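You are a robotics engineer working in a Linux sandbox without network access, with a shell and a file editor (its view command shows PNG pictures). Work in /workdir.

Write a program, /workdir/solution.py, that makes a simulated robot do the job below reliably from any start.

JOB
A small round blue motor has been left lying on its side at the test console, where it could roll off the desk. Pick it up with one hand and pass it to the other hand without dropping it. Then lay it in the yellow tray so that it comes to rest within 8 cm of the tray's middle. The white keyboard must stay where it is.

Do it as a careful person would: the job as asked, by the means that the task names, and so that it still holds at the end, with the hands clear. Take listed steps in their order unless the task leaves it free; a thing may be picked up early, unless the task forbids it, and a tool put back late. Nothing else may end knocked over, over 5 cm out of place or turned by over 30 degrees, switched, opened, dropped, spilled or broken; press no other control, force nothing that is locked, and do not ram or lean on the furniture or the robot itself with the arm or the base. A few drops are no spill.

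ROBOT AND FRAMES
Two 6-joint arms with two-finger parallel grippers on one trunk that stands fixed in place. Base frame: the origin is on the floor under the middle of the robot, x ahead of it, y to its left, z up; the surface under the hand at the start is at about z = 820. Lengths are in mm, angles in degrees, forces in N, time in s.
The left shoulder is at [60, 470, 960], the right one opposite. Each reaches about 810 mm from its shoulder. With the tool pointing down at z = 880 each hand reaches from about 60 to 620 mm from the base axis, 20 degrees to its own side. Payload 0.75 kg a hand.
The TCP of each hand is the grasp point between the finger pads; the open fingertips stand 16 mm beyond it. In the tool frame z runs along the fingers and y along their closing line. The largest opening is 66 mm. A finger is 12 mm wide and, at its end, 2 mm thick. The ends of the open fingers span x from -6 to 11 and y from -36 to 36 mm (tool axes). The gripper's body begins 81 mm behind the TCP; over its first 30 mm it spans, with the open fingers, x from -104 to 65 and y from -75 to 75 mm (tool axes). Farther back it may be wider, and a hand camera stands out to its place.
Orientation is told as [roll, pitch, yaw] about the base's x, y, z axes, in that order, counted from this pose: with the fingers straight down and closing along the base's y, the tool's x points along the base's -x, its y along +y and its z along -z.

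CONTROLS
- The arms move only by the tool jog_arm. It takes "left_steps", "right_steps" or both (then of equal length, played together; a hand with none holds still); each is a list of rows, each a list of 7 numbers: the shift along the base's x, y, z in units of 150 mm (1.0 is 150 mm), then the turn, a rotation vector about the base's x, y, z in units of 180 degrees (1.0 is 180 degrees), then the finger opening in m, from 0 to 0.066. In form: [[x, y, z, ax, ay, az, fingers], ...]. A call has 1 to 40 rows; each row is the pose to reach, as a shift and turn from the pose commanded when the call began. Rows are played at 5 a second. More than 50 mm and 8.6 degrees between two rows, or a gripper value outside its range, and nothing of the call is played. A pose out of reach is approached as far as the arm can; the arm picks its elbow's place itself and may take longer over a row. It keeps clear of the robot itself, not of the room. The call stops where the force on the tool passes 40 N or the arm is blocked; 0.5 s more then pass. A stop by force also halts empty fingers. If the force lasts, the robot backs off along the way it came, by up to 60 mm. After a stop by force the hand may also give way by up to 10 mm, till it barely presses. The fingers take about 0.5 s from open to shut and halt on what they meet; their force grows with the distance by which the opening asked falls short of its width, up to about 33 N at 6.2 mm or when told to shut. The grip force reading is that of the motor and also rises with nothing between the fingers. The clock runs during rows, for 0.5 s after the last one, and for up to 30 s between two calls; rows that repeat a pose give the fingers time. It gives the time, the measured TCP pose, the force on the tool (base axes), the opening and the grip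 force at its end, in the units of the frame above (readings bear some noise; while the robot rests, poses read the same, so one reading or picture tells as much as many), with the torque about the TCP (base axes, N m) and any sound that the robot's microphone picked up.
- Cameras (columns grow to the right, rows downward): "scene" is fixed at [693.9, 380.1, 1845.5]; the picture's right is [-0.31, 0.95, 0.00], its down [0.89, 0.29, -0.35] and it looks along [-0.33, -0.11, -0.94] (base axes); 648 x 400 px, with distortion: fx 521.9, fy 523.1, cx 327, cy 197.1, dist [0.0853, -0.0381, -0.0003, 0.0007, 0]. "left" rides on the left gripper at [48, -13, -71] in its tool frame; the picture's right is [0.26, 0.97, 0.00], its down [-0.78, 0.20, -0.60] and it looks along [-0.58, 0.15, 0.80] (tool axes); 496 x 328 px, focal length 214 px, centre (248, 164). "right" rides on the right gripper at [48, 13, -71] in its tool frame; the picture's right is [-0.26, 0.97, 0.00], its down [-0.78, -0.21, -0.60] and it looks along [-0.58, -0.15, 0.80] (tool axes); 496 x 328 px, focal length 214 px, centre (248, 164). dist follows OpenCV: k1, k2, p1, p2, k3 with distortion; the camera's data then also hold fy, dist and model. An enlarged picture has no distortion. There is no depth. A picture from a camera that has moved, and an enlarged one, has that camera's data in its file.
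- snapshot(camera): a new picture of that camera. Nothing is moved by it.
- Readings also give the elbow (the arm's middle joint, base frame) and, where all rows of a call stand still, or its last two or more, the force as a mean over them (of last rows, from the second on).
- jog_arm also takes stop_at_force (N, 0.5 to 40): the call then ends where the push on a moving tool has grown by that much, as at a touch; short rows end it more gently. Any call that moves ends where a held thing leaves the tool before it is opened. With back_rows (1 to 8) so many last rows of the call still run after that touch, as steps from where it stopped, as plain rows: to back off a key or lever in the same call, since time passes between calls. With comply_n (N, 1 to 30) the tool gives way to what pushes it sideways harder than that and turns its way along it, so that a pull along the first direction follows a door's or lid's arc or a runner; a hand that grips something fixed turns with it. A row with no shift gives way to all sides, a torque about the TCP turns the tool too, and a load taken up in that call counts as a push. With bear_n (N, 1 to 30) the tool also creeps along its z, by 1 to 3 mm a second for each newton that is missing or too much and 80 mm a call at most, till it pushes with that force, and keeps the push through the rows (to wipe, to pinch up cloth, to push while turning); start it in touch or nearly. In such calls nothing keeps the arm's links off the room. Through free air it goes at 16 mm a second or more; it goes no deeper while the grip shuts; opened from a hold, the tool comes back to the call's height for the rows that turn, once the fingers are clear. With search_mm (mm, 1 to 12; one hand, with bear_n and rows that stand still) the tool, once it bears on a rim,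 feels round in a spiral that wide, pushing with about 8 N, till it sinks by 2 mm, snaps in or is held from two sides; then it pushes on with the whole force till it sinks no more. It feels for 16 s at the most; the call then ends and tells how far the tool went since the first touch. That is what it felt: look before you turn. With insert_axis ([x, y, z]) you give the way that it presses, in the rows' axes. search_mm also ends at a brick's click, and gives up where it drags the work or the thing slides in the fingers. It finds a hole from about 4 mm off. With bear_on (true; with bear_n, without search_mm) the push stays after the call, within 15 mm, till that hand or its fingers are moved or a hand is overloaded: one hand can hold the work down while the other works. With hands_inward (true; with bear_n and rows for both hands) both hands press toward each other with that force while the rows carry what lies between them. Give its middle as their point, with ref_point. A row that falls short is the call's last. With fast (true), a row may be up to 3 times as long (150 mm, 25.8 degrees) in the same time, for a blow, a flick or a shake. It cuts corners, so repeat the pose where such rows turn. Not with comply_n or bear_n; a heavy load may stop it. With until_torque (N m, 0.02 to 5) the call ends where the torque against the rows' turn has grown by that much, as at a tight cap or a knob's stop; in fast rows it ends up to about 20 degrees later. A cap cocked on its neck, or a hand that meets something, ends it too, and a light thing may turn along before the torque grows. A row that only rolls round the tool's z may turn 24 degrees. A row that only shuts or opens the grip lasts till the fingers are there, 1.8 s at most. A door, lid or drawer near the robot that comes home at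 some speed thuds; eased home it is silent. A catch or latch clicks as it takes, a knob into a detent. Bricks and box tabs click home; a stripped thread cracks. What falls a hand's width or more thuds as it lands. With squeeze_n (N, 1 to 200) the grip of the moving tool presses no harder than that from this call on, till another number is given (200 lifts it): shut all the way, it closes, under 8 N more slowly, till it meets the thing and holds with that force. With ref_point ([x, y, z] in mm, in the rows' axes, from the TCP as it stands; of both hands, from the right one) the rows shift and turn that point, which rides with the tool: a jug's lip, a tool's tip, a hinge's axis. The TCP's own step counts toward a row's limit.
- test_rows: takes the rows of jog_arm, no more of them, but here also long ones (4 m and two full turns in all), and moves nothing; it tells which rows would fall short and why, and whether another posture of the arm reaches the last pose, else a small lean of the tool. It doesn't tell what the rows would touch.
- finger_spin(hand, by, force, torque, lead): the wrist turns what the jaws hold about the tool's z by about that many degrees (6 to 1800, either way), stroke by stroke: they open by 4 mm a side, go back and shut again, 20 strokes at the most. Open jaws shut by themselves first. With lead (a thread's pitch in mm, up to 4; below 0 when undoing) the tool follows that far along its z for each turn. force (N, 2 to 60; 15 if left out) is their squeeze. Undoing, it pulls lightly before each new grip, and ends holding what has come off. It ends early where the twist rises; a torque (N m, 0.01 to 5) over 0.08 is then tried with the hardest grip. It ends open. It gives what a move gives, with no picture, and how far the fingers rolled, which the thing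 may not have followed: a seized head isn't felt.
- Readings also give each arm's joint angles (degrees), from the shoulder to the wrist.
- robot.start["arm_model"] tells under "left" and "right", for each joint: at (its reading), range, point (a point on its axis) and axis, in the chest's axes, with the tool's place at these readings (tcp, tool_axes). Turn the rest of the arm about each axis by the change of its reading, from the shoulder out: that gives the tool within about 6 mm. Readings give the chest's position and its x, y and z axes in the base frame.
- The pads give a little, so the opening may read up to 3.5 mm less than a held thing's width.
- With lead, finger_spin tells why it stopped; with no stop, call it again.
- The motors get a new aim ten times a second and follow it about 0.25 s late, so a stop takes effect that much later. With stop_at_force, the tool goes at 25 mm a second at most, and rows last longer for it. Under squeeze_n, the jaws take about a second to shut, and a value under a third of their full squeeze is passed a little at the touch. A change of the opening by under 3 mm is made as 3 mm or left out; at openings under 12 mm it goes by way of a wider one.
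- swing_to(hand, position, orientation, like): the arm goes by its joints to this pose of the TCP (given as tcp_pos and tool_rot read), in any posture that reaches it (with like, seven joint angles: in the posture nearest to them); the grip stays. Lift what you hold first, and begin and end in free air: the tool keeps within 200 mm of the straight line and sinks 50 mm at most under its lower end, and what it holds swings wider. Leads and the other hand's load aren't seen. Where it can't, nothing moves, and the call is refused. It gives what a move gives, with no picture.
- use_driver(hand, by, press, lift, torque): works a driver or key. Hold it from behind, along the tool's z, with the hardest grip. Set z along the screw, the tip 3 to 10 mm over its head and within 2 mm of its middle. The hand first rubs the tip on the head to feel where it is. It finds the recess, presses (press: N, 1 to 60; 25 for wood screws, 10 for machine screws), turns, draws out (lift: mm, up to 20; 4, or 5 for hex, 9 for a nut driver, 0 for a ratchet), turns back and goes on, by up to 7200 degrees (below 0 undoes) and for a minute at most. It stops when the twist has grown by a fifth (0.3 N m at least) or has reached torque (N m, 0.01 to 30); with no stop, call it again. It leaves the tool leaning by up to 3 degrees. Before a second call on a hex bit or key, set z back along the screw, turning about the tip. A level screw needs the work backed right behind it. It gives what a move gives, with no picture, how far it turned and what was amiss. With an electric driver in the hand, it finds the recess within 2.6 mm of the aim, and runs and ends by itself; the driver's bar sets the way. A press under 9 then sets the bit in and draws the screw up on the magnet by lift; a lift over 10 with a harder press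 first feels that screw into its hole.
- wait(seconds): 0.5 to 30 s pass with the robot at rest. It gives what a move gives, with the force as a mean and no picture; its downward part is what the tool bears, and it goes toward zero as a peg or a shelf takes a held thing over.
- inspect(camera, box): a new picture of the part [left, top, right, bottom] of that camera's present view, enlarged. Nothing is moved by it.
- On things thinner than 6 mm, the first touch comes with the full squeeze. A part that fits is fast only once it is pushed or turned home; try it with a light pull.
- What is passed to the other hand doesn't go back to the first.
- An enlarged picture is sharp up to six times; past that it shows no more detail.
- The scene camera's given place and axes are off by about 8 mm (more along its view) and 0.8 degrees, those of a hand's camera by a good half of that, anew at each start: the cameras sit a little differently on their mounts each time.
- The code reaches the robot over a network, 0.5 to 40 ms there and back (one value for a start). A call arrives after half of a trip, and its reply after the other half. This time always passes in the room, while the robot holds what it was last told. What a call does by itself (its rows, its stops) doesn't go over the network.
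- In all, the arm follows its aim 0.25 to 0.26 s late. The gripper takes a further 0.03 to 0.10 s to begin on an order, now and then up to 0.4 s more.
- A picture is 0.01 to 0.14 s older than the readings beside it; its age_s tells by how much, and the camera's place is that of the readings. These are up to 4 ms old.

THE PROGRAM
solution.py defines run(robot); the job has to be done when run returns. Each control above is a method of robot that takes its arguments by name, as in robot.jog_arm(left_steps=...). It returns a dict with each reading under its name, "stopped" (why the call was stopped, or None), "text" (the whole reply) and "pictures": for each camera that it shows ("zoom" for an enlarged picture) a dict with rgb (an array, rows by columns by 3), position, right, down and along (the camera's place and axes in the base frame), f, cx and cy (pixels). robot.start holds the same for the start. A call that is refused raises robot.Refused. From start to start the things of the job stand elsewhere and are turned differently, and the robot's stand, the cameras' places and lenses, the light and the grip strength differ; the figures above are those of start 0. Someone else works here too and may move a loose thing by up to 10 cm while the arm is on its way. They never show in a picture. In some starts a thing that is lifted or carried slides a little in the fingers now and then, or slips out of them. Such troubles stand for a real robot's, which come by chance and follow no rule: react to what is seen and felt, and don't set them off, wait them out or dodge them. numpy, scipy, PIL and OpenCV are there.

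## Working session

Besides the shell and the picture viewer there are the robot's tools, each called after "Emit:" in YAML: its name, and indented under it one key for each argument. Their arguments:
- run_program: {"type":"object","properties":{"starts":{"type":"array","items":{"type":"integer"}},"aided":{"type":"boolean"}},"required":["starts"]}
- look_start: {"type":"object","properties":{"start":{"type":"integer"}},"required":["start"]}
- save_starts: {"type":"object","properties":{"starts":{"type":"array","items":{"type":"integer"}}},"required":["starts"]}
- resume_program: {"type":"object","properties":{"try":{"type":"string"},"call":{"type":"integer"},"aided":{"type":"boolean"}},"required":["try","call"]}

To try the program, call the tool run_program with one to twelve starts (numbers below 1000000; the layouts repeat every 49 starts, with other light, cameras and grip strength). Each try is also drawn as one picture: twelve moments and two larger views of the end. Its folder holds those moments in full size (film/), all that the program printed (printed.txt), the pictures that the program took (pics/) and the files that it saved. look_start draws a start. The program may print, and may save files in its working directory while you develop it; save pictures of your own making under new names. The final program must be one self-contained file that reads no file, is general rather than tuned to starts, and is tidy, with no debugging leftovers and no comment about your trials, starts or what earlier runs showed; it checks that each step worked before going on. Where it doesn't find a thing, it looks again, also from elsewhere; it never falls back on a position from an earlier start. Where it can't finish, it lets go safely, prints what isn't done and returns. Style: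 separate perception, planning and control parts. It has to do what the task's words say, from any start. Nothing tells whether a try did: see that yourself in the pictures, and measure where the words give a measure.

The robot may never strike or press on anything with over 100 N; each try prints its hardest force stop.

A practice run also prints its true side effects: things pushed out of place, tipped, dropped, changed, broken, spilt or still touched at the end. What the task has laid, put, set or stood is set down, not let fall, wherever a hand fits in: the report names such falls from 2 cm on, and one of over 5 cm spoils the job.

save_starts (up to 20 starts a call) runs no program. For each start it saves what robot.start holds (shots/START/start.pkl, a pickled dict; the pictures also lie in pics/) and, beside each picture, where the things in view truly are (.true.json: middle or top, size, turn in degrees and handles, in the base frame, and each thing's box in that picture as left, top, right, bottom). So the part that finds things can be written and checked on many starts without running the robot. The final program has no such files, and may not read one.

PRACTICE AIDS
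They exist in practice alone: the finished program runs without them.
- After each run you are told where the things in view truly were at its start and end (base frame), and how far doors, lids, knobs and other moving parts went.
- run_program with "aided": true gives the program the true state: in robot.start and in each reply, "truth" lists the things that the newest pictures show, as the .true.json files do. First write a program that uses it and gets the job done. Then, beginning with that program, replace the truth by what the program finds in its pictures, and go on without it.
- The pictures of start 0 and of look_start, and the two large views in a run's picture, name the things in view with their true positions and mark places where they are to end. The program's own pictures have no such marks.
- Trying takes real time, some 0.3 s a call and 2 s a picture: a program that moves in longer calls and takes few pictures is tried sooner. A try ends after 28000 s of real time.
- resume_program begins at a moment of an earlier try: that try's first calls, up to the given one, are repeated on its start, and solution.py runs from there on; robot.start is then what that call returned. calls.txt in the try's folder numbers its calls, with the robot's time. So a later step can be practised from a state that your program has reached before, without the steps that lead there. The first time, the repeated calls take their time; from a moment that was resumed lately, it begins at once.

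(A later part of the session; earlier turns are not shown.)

```bash
cd /workdir && ls -la . src dev runs | head -100 && cat src/0_head.py
```

```text
.:
total 44
drwxr-xr-x  8 agent agent 4096 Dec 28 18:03 .
drwxr-xr-x 22 root  root  4096 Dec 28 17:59 ..
drwxr-xr-x  2 agent agent 4096 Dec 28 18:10 dev
drwxr-xr-x  2 agent agent 4096 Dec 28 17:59 pics
drwxr-xr-x 13 agent agent 4096 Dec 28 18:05 runs
drwxr-xr-x 41 agent agent 4096 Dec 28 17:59 shots
-rw-r--r--  1 agent agent 4143 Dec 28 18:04 solution.py
drwxr-xr-x  2 agent agent 4096 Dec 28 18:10 src
drwxr-xr-x  3 agent agent 4096 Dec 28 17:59 start0

dev:
total 15176
drwxr-xr-x 2 agent agent    4096 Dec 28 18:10 .
drwxr-xr-x 8 agent agent    4096 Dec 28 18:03 ..
-rw-r--r-- 1 agent agent    2058 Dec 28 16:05 base.py
-rw-r--r-- 1 agent agent     948 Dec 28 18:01 col.py
-rw-r--r-- 1 agent agent    2598 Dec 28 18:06 dims.py
-rw-r--r-- 1 agent agent    3785 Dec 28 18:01 fing.py
-rw-r--r-- 1 agent agent    1407 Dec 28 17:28 hyst.py
-rw-r--r-- 1 agent agent    1633 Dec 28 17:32 hyst2.py
-rw-r--r-- 1 agent agent    1009 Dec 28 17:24 kin.py
-rw-r--r-- 1 agent agent    1093 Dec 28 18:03 load.py
-rw-r--r-- 1 agent agent 1779009 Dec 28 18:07 m.png
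-rw-r--r-- 1 agent agent     416 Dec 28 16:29 mont.py
-rw-r--r-- 1 agent agent 3109837 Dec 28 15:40 sheet0.png
-rw-r--r-- 1 agent agent 3133455 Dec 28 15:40 sheet1.png
-rw-r--r-- 1 agent agent 3242670 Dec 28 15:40 sheet2.png
-rw-r--r-- 1 agent agent 3094746 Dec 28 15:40 sheet3.png
-rw-r--r-- 1 agent agent 1098331 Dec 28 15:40 sheet4.png
-rw-r--r-- 1 agent agent    1932 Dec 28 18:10 t_plan.py
-rw-r--r-- 1 agent agent     806 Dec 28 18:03 t_scene.py
-rw-r--r-- 1 agent agent     995 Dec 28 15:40 tab.py
-rw-r--r-- 1 agent agent    1255 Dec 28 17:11 v1.py
-rw-r--r-- 1 agent agent     573 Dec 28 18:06 v2.py

runs:
total 52
drwxr-xr-x 13 agent agent 4096 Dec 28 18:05 .
drwxr-xr-x  8 agent agent 4096 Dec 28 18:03 ..
drwxr-xr-x  2 agent agent 4096 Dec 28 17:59 004_start0
drwxr-xr-x  2 agent agent 4096 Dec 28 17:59 005_start2
drwxr-xr-x  2 agent agent 4096 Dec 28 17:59 006_start18
drwxr-xr-x  2 agent agent 4096 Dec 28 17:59 006_start4
drwxr-xr-x  2 agent agent 4096 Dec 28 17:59 007_start33
drwxr-xr-x  2 agent agent 4096 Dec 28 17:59 007_start35
drwxr-xr-x  2 agent agent 4096 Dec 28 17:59 007_start7
drwxr-xr-x  4 agent agent 4096 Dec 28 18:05 008_start0
drwxr-xr-x  4 agent agent 4096 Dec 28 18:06 008_start11
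drwxr-xr-x  4 agent agent 4096 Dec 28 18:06 008_start21
drwxr-xr-x  4 agent agent 4096 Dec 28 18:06 008_start31

src:
total 48
drwxr-xr-x 2 agent agent  4096 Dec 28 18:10 .
drwxr-xr-x 8 agent agent  4096 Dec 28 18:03 ..
-rw-r--r-- 1 agent agent  4241 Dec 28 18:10 0_head.py
-rw-r--r-- 1 agent agent 13185 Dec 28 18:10 1_perception.py
-rw-r--r-- 1 agent agent 15173 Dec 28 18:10 2_planning.py
"""Pick up the blue motor with the left hand, pass it to the right hand, lay it in the yellow tray.

The left hand takes the motor near one end and leans away from the other, which the right hand
then takes from the opposite side. Lengths are in mm and angles in degrees. An orientation is a
matrix whose columns are the axes of the tool (or thing) in the base frame.
"""
import itertools
from dataclasses import dataclass, replace

import cv2
import numpy as np
from scipy.ndimage import map_coordinates
from scipy.optimize import least_squares
from scipy.spatial import cKDTree
from scipy.spatial.transform import Rotation

# ======================================================================================
# Sizes and geometry
# ======================================================================================

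DESK_Z = 820.0
MOTOR_RADIUS = 21.0
CAN_HALF = 32.0                            # half the length of the motor's blue can
CAP_END = 40.0                             # from the can's middle to the end of the black cap
TERMINAL_END = 47.0                        # ... to the end of the terminals on the cap
SHAFT_END = 58.0                           # ... to the end of the shaft, on the other side
TRAY_SIZE = np.array([228.0, 168.0, 40.0])  # over its rim
TRAY_WALL = 13.0
TRAY_FLOOR = 8.0
KEYBOARD_SIZE = np.array([450.0, 136.0, 22.0])
OPEN = 66.0                                # the largest opening of a gripper
FINGERTIP = 16.0                           # how far the fingertips stand beyond the TCP

LEFTWARD = np.array([0.0, 1.0, 0.0])
UP = np.array([0.0, 0.0, 1.0])
TOOL_DOWN = np.diag([-1.0, 1.0, -1.0])     # the orientation that reads [0, 0, 0]


class Trouble(Exception):
    """A step did not work."""


def unit(vector):
    return np.asarray(vector, float) / np.linalg.norm(vector)


def yaw_of(vector):
    return np.degrees(np.arctan2(vector[1], vector[0]))


def heading(yaw):
    return np.array([np.cos(np.radians(yaw)), np.sin(np.radians(yaw)), 0.0])


def turn(axis, angle):
    return cv2.Rodrigues(np.asarray(axis, float) * np.radians(angle))[0]


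def turn_between(start, end):
    """The rotation vector that takes one orientation to another."""
    return Rotation.from_matrix(end @ start.T).as_rotvec(degrees=True)


def across(vector, axis):
    """The part of a vector that is square to a unit axis."""
    return vector - axis * (vector @ axis)


@dataclass(frozen=True)
class Pose:
    pos: np.ndarray
    rot: np.ndarray

    def to_base(self, points):
        return self.pos + np.asarray(points) @ self.rot.T

    def to_local(self, points):
        return (np.asarray(points) - self.pos) @ self.rot

    def shifted(self, shift):
        return Pose(self.pos + shift, self.rot)

    def backed(self, distance):
        """The pose that lies so far back along its own z."""
        return self.shifted(-distance * self.rot[:, 2])

    def towards(self, other, share):
        return Pose(self.pos + share * (other.pos - self.pos),
                    turn(turn_between(self.rot, other.rot), share) @ self.rot)


@dataclass(frozen=True)
class Motor:
    centre: np.ndarray                     # the middle of the blue can
    axis: np.ndarray                       # from the cap to the shaft

    def middle(self):
        """The middle of the whole motor, with its shaft."""
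        return self.centre + (SHAFT_END - CAP_END) / 2 * self.axis

    def to_local(self, pose):
        return Motor(pose.to_local(self.centre), self.axis @ pose.rot)

    def to_base(self, pose):
        return Motor(pose.to_base(self.centre), pose.rot @ self.axis)


@dataclass(frozen=True)
class Box:
    pose: Pose                             # of the middle of its underside
    size: np.ndarray

    def shifted(self, shift):
        return Box(self.pose.shifted(shift), self.size)

    def covers(self, point):
        return bool(np.all(np.abs(self.pose.to_local(point)[:2]) < self.size[:2] / 2))

    def distance(self, points):
        """How far each point lies outside the box; negative within it."""
        beyond = np.abs(self.pose.to_local(points) - self.size[2] / 2 * UP) - self.size / 2
        return np.linalg.norm(np.maximum(beyond, 0), axis=-1) + np.minimum(beyond.max(axis=-1), 0)
```

```bash
cd /workdir && cat src/1_perception.py
```

```text
# ======================================================================================
# Perception
# ======================================================================================

class View:
    """A picture without distortion, with the pinhole camera that took it."""

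    def __init__(self, picture, shift=0.0):
        self.focal = np.array([picture["f"], picture.get("fy", picture["f"])])
        self.middle = np.array([picture["cx"], picture["cy"]]) - 0.5
        self.pose = Pose(np.asarray(picture["position"]) + shift,
                         np.column_stack([picture["right"], picture["down"], picture["along"]]))
        rgb = np.ascontiguousarray(picture["rgb"], np.uint8)
        if "dist" in picture:
            lens = np.eye(3)
            lens[[0, 1], [0, 1]], lens[:2, 2] = self.focal, self.middle
            rgb = cv2.undistort(rgb, lens, np.asarray(picture["dist"], float))
        self.rgb = cv2.GaussianBlur(rgb.astype(np.float32), (0, 0), 0.7)
        self.size = np.array(rgb.shape[1::-1])

    def project(self, points):
        local = self.pose.to_local(points)
        return local[..., :2] / np.maximum(local[..., 2:], 1.0) * self.focal + self.middle

    def ray(self, pixel):
        """The way to a pixel, scaled to a depth of one."""
        return self.pose.rot @ np.append((pixel - self.middle) / self.focal, 1.0)

    def at_height(self, pixel, height):
        ray = self.ray(pixel)
        return self.pose.pos + ray * (height - self.pose.pos[2]) / min(ray[2], -1e-3)

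    def mm_per_pixel(self, point):
        return max(self.pose.to_local(point)[2], 1.0) / self.focal[0]

    def window(self, centre, radius):
        """The part of the picture round a ball, as inspect() takes it; None if out of view."""
        pixel = self.project(centre)
        if np.any(pixel < 0) or np.any(pixel > self.size):
            return None
        half = self.size / 2 * np.clip(2 * radius / self.mm_per_pixel(centre) / self.size[1], 1 / 6, 1)
        pixel = np.clip(pixel, half, self.size - half)
        return [int(round(value)) for value in (*(pixel - half), *(pixel + half))]


def sample(image, pixels):
    return map_coordinates(image, [pixels[..., 1], pixels[..., 0]], order=1, mode="nearest")


def not_black(rgb):
    """Low on black plastic, higher on anything bright or coloured."""
    return np.sqrt(3 * rgb.max(axis=2) - 2 * rgb.min(axis=2))


def motor_blue(rgb):
    red, green, blue = np.moveaxis(rgb, 2, 0)
    return (blue > 1.55 * red + 7) & (blue > 1.25 * green + 3) & (green - red < 0.5 * (blue - red))


def tray_yellow(rgb):
    red, green, blue = np.moveaxis(rgb, 2, 0)
    return (green > 2.0 * blue + 14) & (green > 0.56 * red) & (green < 1.1 * red)


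def keyboard_white(rgb):
    low = rgb.min(axis=2)
    return (low > 0.45 * np.percentile(low, 98)) & (low > 0.7 * rgb.max(axis=2))


def blobs(mask, gap, least):
    """The largest patches of a mask, each as a mask; parts up to a gap apart count as one."""
    mask = cv2.medianBlur(mask.astype(np.uint8), 3)
    joined = cv2.dilate(mask, np.ones((gap, gap), np.uint8))
    labels = cv2.connectedComponents(joined)[1] * mask
    areas = np.bincount(labels.ravel())[1:]
    patches = [labels == index + 1 for index in np.argsort(-areas)[:6] if areas[index] >= least]
    return [patch for patch in patches if len(rim_of(patch)[0]) > 15]


def middle_of(blob):
    return np.argwhere(blob).mean(axis=0)[::-1]


def rim_of(blob, count=160):
    """Pixels on a patch's outline, without those where the picture ends, and their spacing."""
    rim = np.vstack(cv2.findContours(blob.astype(np.uint8), cv2.RETR_EXTERNAL, cv2.CHAIN_APPROX_NONE)[0])[:, 0]
    rim = rim[np.all((rim > 1) & (rim < np.array(blob.shape[::-1]) - 2), axis=1)]
    stride = max(1, len(rim) // count)
    return rim[::stride].astype(float), 1.1 * stride


def outside(polygons, pixels):
    """How far the outer side of each pixel lies outside the nearest polygon; negative within."""
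    misses = np.array([[0.5 - cv2.pointPolygonTest(polygon, pixel, True) for pixel in pixels.tolist()]
                       for polygon in map(np.float32, polygons)])
    return misses[np.abs(misses).argmin(axis=0), np.arange(len(pixels))]


def fit_outline(outlines, blob, spread, pixel_size, noise):
    """Find the parameters, near zero within their spread, whose outlines run along a patch's rim.

    Rim pixels well inside count for little, as something may hide the thing there. Gives the
    parameters and a score from 0 to 1 for how much of the first outline the patch confirms.
    """
    def residuals(change, width):
        miss = outside(outlines(change), rim) * pixel_size / width
        loss = np.where(miss > 0, 2 * np.sqrt(1 + miss ** 2) - 2, miss ** 2 / (1 + miss ** 2))
        return np.concatenate([np.sign(miss) * np.sqrt(loss), 3 * change / spread * noise / width])

    def slopes(change, width):
        return np.column_stack([(residuals(change + step, width) - residuals(change - step, width)) / 0.04
                                for step in 0.02 * np.eye(len(change))])

    rim, spacing = rim_of(blob)
    change = np.zeros(len(spread))
    for width in (12 * noise, 4 * noise, 1.5 * noise):
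        change = least_squares(residuals, change, slopes, args=(width,), max_nfev=15, ftol=1e-3).x
    polygons = outlines(change)
    matched = np.sum(np.abs(outside(polygons, rim)) * pixel_size < 2 * noise) * spacing
    corners = np.round(np.clip(polygons[0], -5e3, 5e3)).astype(np.int32)
    shape = cv2.fillPoly(np.zeros(blob.shape, np.uint8), [corners], 1)
    return change, min(matched / max(cv2.arcLength(corners, True), 1), 1) * shape[blob].mean()


def motor_arcs(view, motor):
    """The near and the far half of a ring round the motor, between the edges that a camera sees."""
    towards = across(view.pose.pos - motor.centre, motor.axis)
    front = unit(towards)
    edge = np.arccos(min(MOTOR_RADIUS / np.linalg.norm(towards), 0.99))
    return [MOTOR_RADIUS * (np.outer(np.cos(angles), front) + np.outer(np.sin(angles), np.cross(motor.axis, front)))
            for angles in (np.linspace(-edge, edge, 15), np.linspace(-edge, edge - 2 * np.pi, 21))]


def motor_outline(view, motor):
    """The outline of the blue can, whose rear face is hidden by the cap."""
    near, far = motor_arcs(view, motor)
    face_shows = (view.pose.pos - motor.centre) @ motor.axis > CAN_HALF
    half = CAN_HALF * motor.axis
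    return view.project(motor.centre + np.vstack([near - half, (far if face_shows else near)[::-1] + half]))


def box_outlines(view, box):
    """The outlines of a box and of its top alone, as its sides may lie in deep shade."""
    top = np.array([[-0.5, -0.5, 1], [0.5, -0.5, 1], [0.5, 0.5, 1], [-0.5, 0.5, 1]]) * box.size
    corners = view.project(box.pose.to_base(np.vstack([top, top * [0.96, 0.96, 0]])))
    return [cv2.convexHull(np.float32(corners))[:, 0], corners[:4]]


def fit_motor(view, blob, guess, height_spread, tilt_spread):
    """The motor whose outline fits a blue patch, and how well (0 to 1)."""
    side = unit(np.cross(UP, guess.axis))
    over = np.cross(guess.axis, side)

    def motor(change):
        return Motor(guess.centre + change[:3],
                     unit(guess.axis + np.radians(change[3]) * side + np.radians(change[4]) * over))

    pixel_size = view.mm_per_pixel(guess.centre)
    change, score = fit_outline(lambda change: [motor_outline(view, motor(change))], blob,
                                np.array([40, 40, height_spread, 60, tilt_spread]), pixel_size,
                                max(0.4, 0.7 * pixel_size))
    return motor(change), score


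def cap_shows(view, motor):
    """How much blacker the picture is where the cap should be than beyond the can's other end."""
    band = motor.centre + motor_arcs(view, motor)[0][3:-3]
    reach = (CAN_HALF + CAP_END) / 2 * motor.axis
    level = not_black(view.rgb)
    return np.median(sample(level, view.project(band + reach))) - np.median(sample(level, view.project(band - reach)))


def over_desk(point):
    return 250 < point[0] < 950 and -600 < point[1] < 800


def find_lying_motor(view, height_spread, tilt_spread):
    """The motor where it lies on the desk or on something flat, or None."""
    best, best_score = None, 0.3
    for blob in blobs(motor_blue(view.rgb), 5, 30):
        centre = view.at_height(middle_of(blob), DESK_Z + 35)
        area = blob.sum() * view.mm_per_pixel(centre) ** 2
        if not (over_desk(centre) and 500 < area < 9000):
            continue
        for yaw in (0, 60, 120):
            motor, score = fit_motor(view, blob, Motor(centre, heading(yaw)), height_spread, tilt_spread)
            if score > best_score and DESK_Z - 20 < motor.centre[2] < DESK_Z + 90:
                best, best_score = (blob, motor), score
    if best is None:
        return None
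    blob, motor = best
    both_ways = [fit_motor(view, blob, replace(motor, axis=way * motor.axis), height_spread, tilt_spread)[0]
                 for way in (1, -1)]
    return max(both_ways, key=lambda motor: cap_shows(view, motor))


def find_motor_near(view, guess, leeway):
    """The motor close to where it is expected, or None."""
    expected = view.project(guess.centre)
    for blob in blobs(motor_blue(view.rgb), 9, 200):
        pixel_size = view.mm_per_pixel(guess.centre)
        if np.linalg.norm(middle_of(blob) - expected) * pixel_size > leeway + CAN_HALF:
            continue
        centred = view.pose.pos + view.ray(middle_of(blob)) * pixel_size * view.focal[0]
        motor, score = max((fit_motor(view, blob, replace(guess, centre=centre), 30, 20)
                            for centre in (guess.centre, centred)), key=lambda fit: fit[1])
        if score > 0.35 and np.linalg.norm(motor.centre - guess.centre) < leeway:
            return motor
    return None


def fit_box(view, blob, guess, height_spread, tilt_spread):
    """The box whose outline fits a patch, and how well (0 to 1)."""
    def box(change):
        return replace(guess, pose=Pose(guess.pose.pos + change[:3], turn(change[3:], 1) @ guess.pose.rot))

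    pixel_size = view.mm_per_pixel(guess.pose.pos)
    change, score = fit_outline(lambda change: box_outlines(view, box(change)), blob,
                                np.array([80, 80, height_spread, tilt_spread, tilt_spread, 60]), pixel_size,
                                max(1.0, 0.8 * pixel_size))
    return box(change), score


def find_box(view, mask, size, height_spread, tilt_spread):
    """The box of this size that stands on the desk within a colour mask, or None."""
    best, best_score = None, 0.35
    for blob in blobs(mask, 5, 300):
        centre = view.at_height(middle_of(blob), DESK_Z + size[2] / 2) * [1, 1, 0] + DESK_Z * UP
        covered = blob.sum() * view.mm_per_pixel(centre) ** 2 / (size[0] * size[1])
        if not (over_desk(centre) and 0.2 < covered < 2.0):
            continue
        for yaw in (0, 45, 90, 135):
            box, score = fit_box(view, blob, Box(Pose(centre, turn(UP, yaw)), size), height_spread, tilt_spread)
            if score > best_score:
                best, best_score = box, score
    return best


def finger_edges(opening):
    """Points on the fingers' outline near the tips (tool frame), with the way along and into it."""
    rows = []
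    for side in (-1, 1):
        front = np.array([8.4, side * (opening / 2 + 2.5), FINGERTIP])
        rear = np.array([-0.9, side * opening / 2, FINGERTIP])
        front_way, rear_way = np.array([0.21, side * 0.42, -1]), np.array([-0.36, side * 0.1, -1])
        for back in np.linspace(2, 36, 14):
            rows.append([front + back * front_way, front_way, [-1, 0, 0]])
            rows.append([rear + back * rear_way, rear_way, [0, side, 0]])
        rows += [[rear + [forward, 0, 0], [1, 0, 0], [0, side, 0]] for forward in np.linspace(1.4, 7.9, 8)]
    return np.moveaxis(np.array(rows, float), 1, 0)


def camera_shift(shots):
    """How far a hand's camera truly sits from its given place (tool axes), and how sure that is.

    Each shot is a view, the tool's pose and the opening; the black fingers serve as the target.
    """
    def contrast(shot, shifts, gap):
        view, tool, opening = shot
        points, along, inward = finger_edges(opening)
        pixels = view.project(tool.to_base(points))
        normals = (view.project(tool.to_base(points + 0.1 * along)) - pixels)[:, ::-1] * [1, -1]
        inner = np.sum((view.project(tool.to_base(points + 0.1 * inward)) - pixels) * normals, axis=1)
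        normals *= (-gap * np.sign(inner) / np.linalg.norm(normals, axis=1))[:, None]
        pixels = view.project(tool.to_base(points - shifts[:, None]))
        level = not_black(view.rgb)
        return np.tanh((sample(level, pixels + normals) - sample(level, pixels - normals)) / 3).mean(axis=1)

    best = np.zeros(3)
    for span, step, gap in ((18, 2, 3), (2.5, 0.5, 1.5), (0.5, 0.25, 1.5)):
        shifts = best + np.array(list(itertools.product(np.arange(-span, span + step / 2, step), repeat=3)))
        scores = np.mean([contrast(shot, shifts, gap) for shot in shots], axis=0)
        best = shifts[scores.argmax()]
    return best, scores.max()
```

```bash
cd /workdir && cat src/2_planning.py; cat dev/load.py; cat dev/t_plan.py
```

```text
# ======================================================================================
# Planning
# ======================================================================================

GRIP_POINT = np.array([2.5, 0.0, 0.0])     # the middle of the finger pads, in the tool frame
GRIP_SPOT = 18.0                           # each hand grips so far from the middle of the body
BODY_MIDDLE = -2.0                         # along the motor's axis, from the can's middle
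TAKER_LEAN = 30.0                          # lets the second hand reach far into the tray
STANDOFF = 45.0                            # from where a hand closes in on the motor
CARRY = 62.0                               # how high the motor is lifted
PASS_HEIGHT = 105.0                        # of the motor's axis over the desk as it is passed


class ArmModel:
    """An arm's kinematics, with the elbow up and the wrist unflipped."""

    UPPER_ARM = np.array([59.55, 0.0, 300.0])
    FOREARM = 300.0
    HAND = 199.7
    LOW = np.array([-100.0, -45.0, 39.0, -160.0, 14.0, -165.0])
    HIGH = np.array([100.0, 67.0, 150.0, 160.0, 118.0, 165.0])

    def __init__(self, shoulder):
        self.shoulder = np.asarray(shoulder, float)
        self.side = np.sign(self.shoulder[1])

    def pose(self, joints):
        swing = turn(UP, -self.side * joints[0])
        elbow = self.shoulder + swing @ turn(LEFTWARD, joints[1]) @ self.UPPER_ARM
        forearm = swing @ turn(LEFTWARD, joints[1] + joints[2])
        tool = (forearm @ turn(UP, -self.side * joints[3]) @ turn(LEFTWARD, joints[4])
                @ turn(UP, -self.side * joints[5]))
        return Pose(elbow + self.FOREARM * forearm[:, 2] + self.HAND * tool[:, 2], tool)

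    def joints(self, pose):
        """The joint angles for a pose; a pose too far away gives a straight elbow."""
        wrist = pose.backed(self.HAND).pos - self.shoulder
        span, upper = np.linalg.norm(wrist), np.linalg.norm(self.UPPER_ARM)
        crank = np.degrees(np.arctan2(self.UPPER_ARM[0], self.UPPER_ARM[2]))
        slope, rise, bend = np.degrees(np.arccos(np.clip([
            wrist[2] / span,
            (upper ** 2 + span ** 2 - self.FOREARM ** 2) / (2 * upper * span),
            (span ** 2 - upper ** 2 - self.FOREARM ** 2) / (2 * upper * self.FOREARM)], -1, 1)))
        swing, shoulder, elbow = yaw_of(wrist), slope - rise - crank, bend + crank
        rest = (turn(UP, swing) @ turn(LEFTWARD, shoulder + elbow)).T @ pose.rot
        return np.array([-self.side * swing, shoulder, elbow, -self.side * yaw_of(rest[:, 2]),
                         np.degrees(np.arccos(np.clip(rest[2, 2], -1, 1))),
                         -self.side * yaw_of([-rest[2, 0], rest[2, 1]])])

    def strain(self, *poses):
        """Zero for easy poses, more as the arm stretches, infinite beyond its limits."""
        joints = np.array([self.joints(pose) for pose in poses])
        if np.any(joints < self.LOW) or np.any(joints > self.HIGH):
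            return np.inf
        room = np.minimum(joints - self.LOW, self.HIGH - joints).min(axis=0)
        return np.sum(np.maximum(12 - room, 0) ** 2) / 12

    def sag(self, joints, loaded):
        """By how much the soft joints yield to the arm's weight and that of the motor."""
        upper = (turn(LEFTWARD, joints[1]) @ self.UPPER_ARM)[0]
        fore = self.FOREARM * np.sin(np.radians(joints[1] + joints[2]))
        hand = self.HAND * self.pose(joints).rot[:, 2] @ heading(-self.side * joints[0])
        shoulder = 3.67 * upper + 2.57 * fore + 0.33 * hand + 0.5 * loaded * (upper + fore + hand)
        return np.array([0, shoulder, fore + 0.6 * hand + 0.4 * loaded * (fore + hand), 0, 0, 0]) / 1000

    def outward(self, point):
        return unit(across(point - self.shoulder, UP))

    def lifted(self, pose, height):
        """A pose higher up and a little nearer, since the reach shrinks with height."""
        return pose.shifted(height * (UP - 0.25 * self.outward(pose.pos)))


def finger_points(opening):
    """Points along the edges of both fingers, in the tool frame."""
    return np.array([[x, side * (opening / 2 + thickness), FINGERTIP - back]
                     for side in (-1, 1) for back in np.arange(0.0, 70.0, 4.0)
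                     for x in (-0.9 - 0.36 * back, 8.4 + max(0.21 * back, 0.8 * back - 30))
                     for thickness in (0.1 * back, min(2.5 + 0.42 * back, 24))])


BODY_POINTS = np.array(
    [[x, y, z] for x in (-25, 25) for y in np.linspace(-75, 75, 13) for z in (-81, -111)]
    + [[x, y, z] for x, z in ((55, -65), (66, -80), (42, -75)) for y in np.linspace(-24, 24, 5)]
    + [[x, y, z] for x in np.linspace(-104, -40, 5) for y in (-25, 0, 25) for z in (-81, -140)]
    + [[x, y, -200] for x in (-40, 40) for y in (-40, 40)], float)


def hand_points(opening):
    return np.vstack([finger_points(opening), BODY_POINTS])


def motor_points(motor):
    """Points on the motor's surface, in the frame in which it is given."""
    spoke = unit(np.cross(motor.axis, np.eye(3)[np.abs(motor.axis).argmin()]))
    ring = np.array([turn(motor.axis, angle) @ spoke for angle in range(0, 360, 30)])
    rings = ((-TERMINAL_END, 14), (-CAP_END, MOTOR_RADIUS), (0, MOTOR_RADIUS), (CAN_HALF, MOTOR_RADIUS),
             (SHAFT_END - 12, 3), (SHAFT_END, 3))
    return np.vstack([motor.centre + along * motor.axis + radius * ring for along, radius in rings])


@dataclass(frozen=True)
class Desk:
    """The desk top with the things that a hand must keep clear of."""

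    tray: Box
    keyboard: Box | None
    height: float = DESK_Z

    def shifted(self, shift):
        return Desk(self.tray.shifted(shift), self.keyboard and self.keyboard.shifted(shift),
                    self.height + shift[2])

    def level_at(self, point):
        """The height of what a thing would lie on there."""
        if self.tray.covers(point):
            return self.height + TRAY_FLOOR
        return self.height + (KEYBOARD_SIZE[2] if self.keyboard and self.keyboard.covers(point) else 0)

    def tray_walls(self):
        walls = []
        for way, side in itertools.product(np.eye(3)[:2], (-1, 1)):
            size = np.where(way > 0, TRAY_WALL, TRAY_SIZE)
            walls.append(Box(self.tray.pose.shifted(self.tray.pose.rot @ (side * (TRAY_SIZE - size) / 2)), size))
        return walls

    def wall_gap(self, points):
        return min(wall.distance(points).min() for wall in self.tray_walls())

    def gap(self, points):
        """The least distance from some points to the desk and what stands on it."""
        solids = [Box(self.tray.pose, np.append(TRAY_SIZE[:2], TRAY_FLOOR)), self.keyboard]
        return min(points[..., 2].min() - self.height, self.wall_gap(points),
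                   *(solid.distance(points).min() for solid in solids if solid))


@dataclass(frozen=True)
class Grasp:
    """How a hand holds the motor near one of its ends."""

    end: int                               # the hand leaves free the shaft's end (1) or the cap's (-1)
    camera: int                            # its camera is on the free side (1) or the other (-1)
    lean: float                            # of the tool, away from the free end
    spin: float                            # about the motor's axis, from straight above
    depth: float = 0.0                     # of the grip point beyond that axis
    spot: float = GRIP_SPOT
    opening: float = OPEN

    def pose(self, motor):
        free = self.end * motor.axis
        inward = turn(free, self.spin) @ unit(across(-UP, free))
        cos, sin = np.cos(np.radians(self.lean)), np.sin(np.radians(self.lean))
        x, z = self.camera * (cos * free - sin * inward), cos * inward + sin * free
        rot = np.column_stack([x, np.cross(z, x), z])
        grip = motor.centre + BODY_MIDDLE * motor.axis - self.spot * free + self.depth * inward
        return Pose(grip - rot @ GRIP_POINT, rot)


def holding_pose(held, motor, spin):
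    """The tool pose that brings a held motor (tool frame) to a place, with the hand so far round it."""
    def frame(axis, inward):
        return np.column_stack([axis, inward, np.cross(axis, inward)])

    inward = turn(motor.axis, spin) @ unit(across(-UP, motor.axis))
    rot = frame(motor.axis, inward) @ frame(held.axis, unit(across(UP, held.axis))).T
    return Pose(motor.centre - rot @ held.centre, rot)


def cheapest(options, first_cost, further_cost):
    """The option with the least sum of two costs, of which the second is slow to work out."""
    best, least = None, np.inf
    for cost, option in sorted(((first_cost(option), option) for option in options), key=lambda pair: pair[0]):
        if cost >= least:
            break
        cost += further_cost(option)
        if cost < least:
            best, least = option, cost
    return best


def tightness(gap, least, enough):
    """The cost of a gap: none from enough on, one at the least, infinite below that."""
    return np.inf if gap < least else (max(enough - gap, 0) / (enough - least)) ** 2


def sighting_pose(grasp, motor):
    """Where the hand's camera sees all of the motor, turned as for the grasp."""
    rot = grasp.pose(motor).rot
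    return Pose(motor.centre - rot @ [-8.0, 0.0, 105.0], rot)


def plan_pick(model, motor, desk, to_pass_on):
    """A grasp for the lying motor, or None. One that is to be passed on leaves the taker room."""
    camera, best_lean = (1, 20) if to_pass_on else (-1, TAKER_LEAN)
    grasps = [Grasp(end, camera, lean, spin, depth, opening=opening)
              for end in (1, -1) for lean in range(0, 41, 5) for spin in range(-36, 37, 4)
              for depth in (2, 0, -2, -4, -6, -8) for opening in (OPEN, 60, 54)]

    def awkwardness(grasp):
        return ((grasp.lean - best_lean) / 6) ** 2 + (grasp.spin / 12) ** 2 + (2 - grasp.depth) ** 2 / 6 \
            + ((OPEN - grasp.opening) / 6) ** 2

    def risk(grasp):
        pose = grasp.pose(motor)
        strain = model.strain(pose, pose.backed(STANDOFF), model.lifted(pose, CARRY))
        if np.isinf(strain):
            return strain
        fingers = min(desk.gap(pose.backed(back).to_base(finger_points(grasp.opening))) for back in (0, 25))
        return strain + 8 * tightness(fingers, 0, 5) + 8 * tightness(desk.gap(pose.to_base(BODY_POINTS)), 8, 25)

    return cheapest(grasps, awkwardness, risk)


def plan_take(giver_pose, motor, spin):
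    """The taker's grasp of the end that the giver leaves free, or None if there is no room."""
    end = int(np.sign((giver_pose.pos - motor.centre) @ motor.axis - BODY_MIDDLE))
    giver = giver_pose.to_base(hand_points(2 * MOTOR_RADIUS))

    def crowding(grasp):
        taker = np.vstack([grasp.pose(motor).backed(back).to_base(finger_points(opening))
                           for back, opening in ((0, 2 * MOTOR_RADIUS), (0, 54), (0, OPEN), (20, OPEN))])
        return 10 * tightness(cKDTree(giver).query(taker)[0].min(), 7, 17)

    return cheapest([Grasp(end, -1, TAKER_LEAN, spin, 2, spot) for spot in range(10, 25, 2)],
                    lambda grasp: (grasp.spot - 10) ** 2 / 50, crowding)


def plan_pass(giver, taker, held, desk):
    """Where the giver offers the motor, low over the tray or near it, and the taker's spin."""
    end = np.sign(held.centre @ held.axis + BODY_MIDDLE)

    def poses(option):
        x, y, skew, dip = option
        motor = Motor(np.array([x, y, desk.height + PASS_HEIGHT]), end * heading(180 + giver.side * skew))
        offer = holding_pose(held, motor, end * giver.side * (90 - dip))
        return offer, motor, giver.side * (90 - dip)

    def awkwardness(option):
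        x, y, skew, dip = option
        return np.linalg.norm([x, y] - desk.tray.pose.pos[:2]) / 10 + ((skew - 30) / 12) ** 2 + ((dip - 30) / 6) ** 2

    def risk(option):
        offer, motor, spin = poses(option)
        take = Grasp(-end, -1, TAKER_LEAN, spin).pose(motor)
        strain = giver.strain(offer, offer.backed(90)) + taker.strain(take, take.backed(100))
        if np.isinf(strain):
            return strain
        return 2 * strain + 8 * tightness(min(desk.gap(pose.to_base(hand_points(OPEN))) for pose in (offer, take)), 15, 30)

    options = itertools.product(range(400, 621, 20), range(-100, 101, 20), (15, 30, 45), (25, 30, 35))
    option = cheapest(options, awkwardness, risk)
    return option and poses(option)[::2]


def plan_lay(model, held, desk):
    """The tool pose that lays the held motor on the tray's floor near its middle, or None."""
    tray = desk.tray.pose
    points = np.vstack([motor_points(held), hand_points(OPEN - 8)])
    fingers = finger_points(OPEN - 8)

    def pose_for(option):
        x, y, yaw, spin = option
        axis = tray.rot @ heading(yaw)
        middle = tray.to_base([x, y, TRAY_FLOOR + MOTOR_RADIUS])
        return holding_pose(held, Motor(middle - (SHAFT_END - CAP_END) / 2 * axis, axis), spin)

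    def awkwardness(option):
        x, y, yaw, spin = option
        room_to_roll = abs(np.sin(np.radians(yaw)))
        return (x * x + y * y) / 250 + (spin / 8) ** 2 + 2 * room_to_roll

    def risk(option):
        pose = pose_for(option)
        strain = model.strain(pose, model.lifted(pose, CARRY), pose.backed(STANDOFF))
        if np.isinf(strain):
            return strain
        walls = min(desk.wall_gap(model.lifted(pose, height).to_base(points)) for height in (0, 20))
        floor = pose.to_base(fingers)[:, 2].min() - desk.level_at(tray.pos)
        return strain + 15 * tightness(walls, 6, 20) + 4 * tightness(floor, -4, 2)

    spots = [(x, y) for x in range(-60, 61, 10) for y in range(-30, 31, 10) if np.hypot(x, y) <= 61]
    options = [(*spot, yaw, spin) for spot in spots for yaw in range(0, 360, 15) for spin in (-16, -8, 0, 8, 16)]
    option = cheapest(options, awkwardness, risk)
    return option and pose_for(option)


def plan_look(model, target, distance):
    """A pose from which the hand's camera sees a point from about so far, over its fingertips."""
    def pose_for(option):
        tilt, far = option
        rot = turn(UP, yaw_of(model.outward(target))) @ turn(LEFTWARD, -tilt) @ TOOL_DOWN
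        return Pose(target - rot @ ([48, 0, -71] + far * unit([-0.5, 0, 0.87])), rot)

    option = cheapest(itertools.product(range(0, 36, 5), distance * np.array([1, 1.15, 1.3, 1.5])),
                      lambda option: ((option[0] - 10) / 10) ** 2 + 20 * (option[1] / distance - 1),
                      lambda option: model.strain(pose_for(option)))
    return option and pose_for(option)


def plan_route(model, start, goal, points, desk):
    """Joint angles along a way between two postures that arches over the things on the desk."""
    shares = np.linspace(0, 1, 25)
    direct = [model.pose(start + share * (goal - start)) for share in shares]
    wanted = min(30, *(desk.gap(pose.to_base(points)) - 3 for pose in (direct[0], direct[-1])))
    for arch in (0, 20, 40, 70, 110):
        poses = [model.lifted(pose, arch * np.sin(np.pi * share)) for pose, share in zip(direct, shares)]
        if min(desk.gap(pose.to_base(points)) for pose in poses) >= wanted:
            return [model.joints(pose) for pose in poses]
    raise Trouble("there is no clear way for the hand")


import glob,pickle,json,time,sys
for f in sorted(glob.glob('/workdir/src/[0-4]_*.py')): exec(compile(open(f).read(),f,'exec'))
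np.set_printoptions(precision=1,suppress=True,linewidth=190)
def rpy2R(r): return Rotation.from_euler('xyz', r, degrees=True).as_matrix() @ TOOL_DOWN
def shot(s):
    return pickle.load(open(f'/workdir/shots/{s}/start.pkl','rb')),{x['name']:x for x in json.load(open(f'/workdir/shots/{s}/pics/000_scene.true.json'))['things']}
def yawof(v): return np.degrees(np.arctan2(v[1],v[0]))
def draw(view,polys,scale=1,g=0.7):
    im=cv2.resize((255*(view.rgb/255.)**g).astype(np.uint8),None,fx=scale,fy=scale)
    for p in polys: cv2.polylines(im,[np.round(((np.clip(p,-3e3,3e3)+.5)*scale-.5)*16).astype(np.int32)],True,(0,255,0),1,cv2.LINE_AA,4)
    return im
def sheet(ims,cols,path='/workdir/dev/m.png'):
    h=max(i.shape[0] for i in ims); w=max(i.shape[1] for i in ims); M=np.zeros((h*((len(ims)+cols-1)//cols),w*cols,3),np.uint8)
    for k,i in enumerate(ims): M[h*(k//cols):h*(k//cols)+i.shape[0],w*(k%cols):w*(k%cols)+i.shape[1]]=i
    cv2.imwrite(path,M[...,::-1])
exec(open('/workdir/dev/load.py').read())
L,R=ArmModel([60,470,960]),ArmModel([60,-470,960])
for s in map(int,sys.argv[1:]) if sys.argv[1:] else range(39):
    d,T=shot(s); t0=time.time()
    bx=lambda n,sz:Box(Pose(np.array([*T[n]['centre'][:2],820.]),turn(UP,T[n]['yaw'])),sz)
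    desk=Desk(bx('hold tray',TRAY_SIZE),bx('keyboard',KEYBOARD_SIZE)); m=Motor(np.array(T['small motor']['centre'])+[0,9,0],np.array([0,-1.,0]))
    g=plan_pick(L,m,desk,True); t1=time.time()
    if g is None: print(s,'no pick'); continue
    P=g.pose(m); held=m.to_local(P)
    o=f"{s} x{m.centre[0]:.0f} pick e{g.end} a{g.lean} t{g.spin} d{g.depth} w{g.opening:.0f} q3 {L.joints(P)[2]:.0f}/{L.joints(sighting_pose(g,m))[2]:.0f} gap {desk.gap(P.to_base(finger_points(g.opening))):.1f}"
    pp=plan_pass(L,R,held,desk); t2=time.time()
    if pp is None: print(o,'no pass'); continue
    offer,spin=pp; mm=held.to_base(offer); tk=plan_take(offer,mm,spin)
    if tk is None: print(o,'no take'); continue
    Q=tk.pose(mm); o+=f" | pass {mm.centre} {yawof(mm.axis):.0f} spin {spin} spot {tk.spot}"
    if s<2: print(L.joints(P),L.joints(offer),R.joints(Q),offer.rot[:,2],Q.rot[:,2], cKDTree(offer.to_base(hand_points(42))).query(Q.to_base(hand_points(42)))[0].min(),desk.gap(offer.to_base(hand_points(66))),desk.gap(Q.to_base(hand_points(66))))
    h2=mm.to_local(Q); t3=time.time(); lay=plan_lay(R,h2,desk)
    if lay is None: print(o,'no lay'); continue
    ml=h2.to_base(lay).to_local(desk.tray.pose)
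    lk=plan_look(L,desk.tray.pose.to_base([0,0,50]),320)
    print(o,f"| lay {ml.middle()[:2]} yaw {yawof(ml.axis):.0f} q3 {R.joints(lay)[2]:.0f} wall {desk.wall_gap(lay.to_base(np.vstack([motor_points(h2),hand_points(58)]))):.0f} fl {lay.to_base(finger_points(58))[:,2].min()-828:.1f}",'| look gap %.0f'%cKDTree(lk.to_base(hand_points(66))).query(R.lifted(lay,CARRY).to_base(hand_points(42)))[0].min(),'| %.1f %.1f %.1f'%(t1-t0,t2-t1,time.time()-t3))
```

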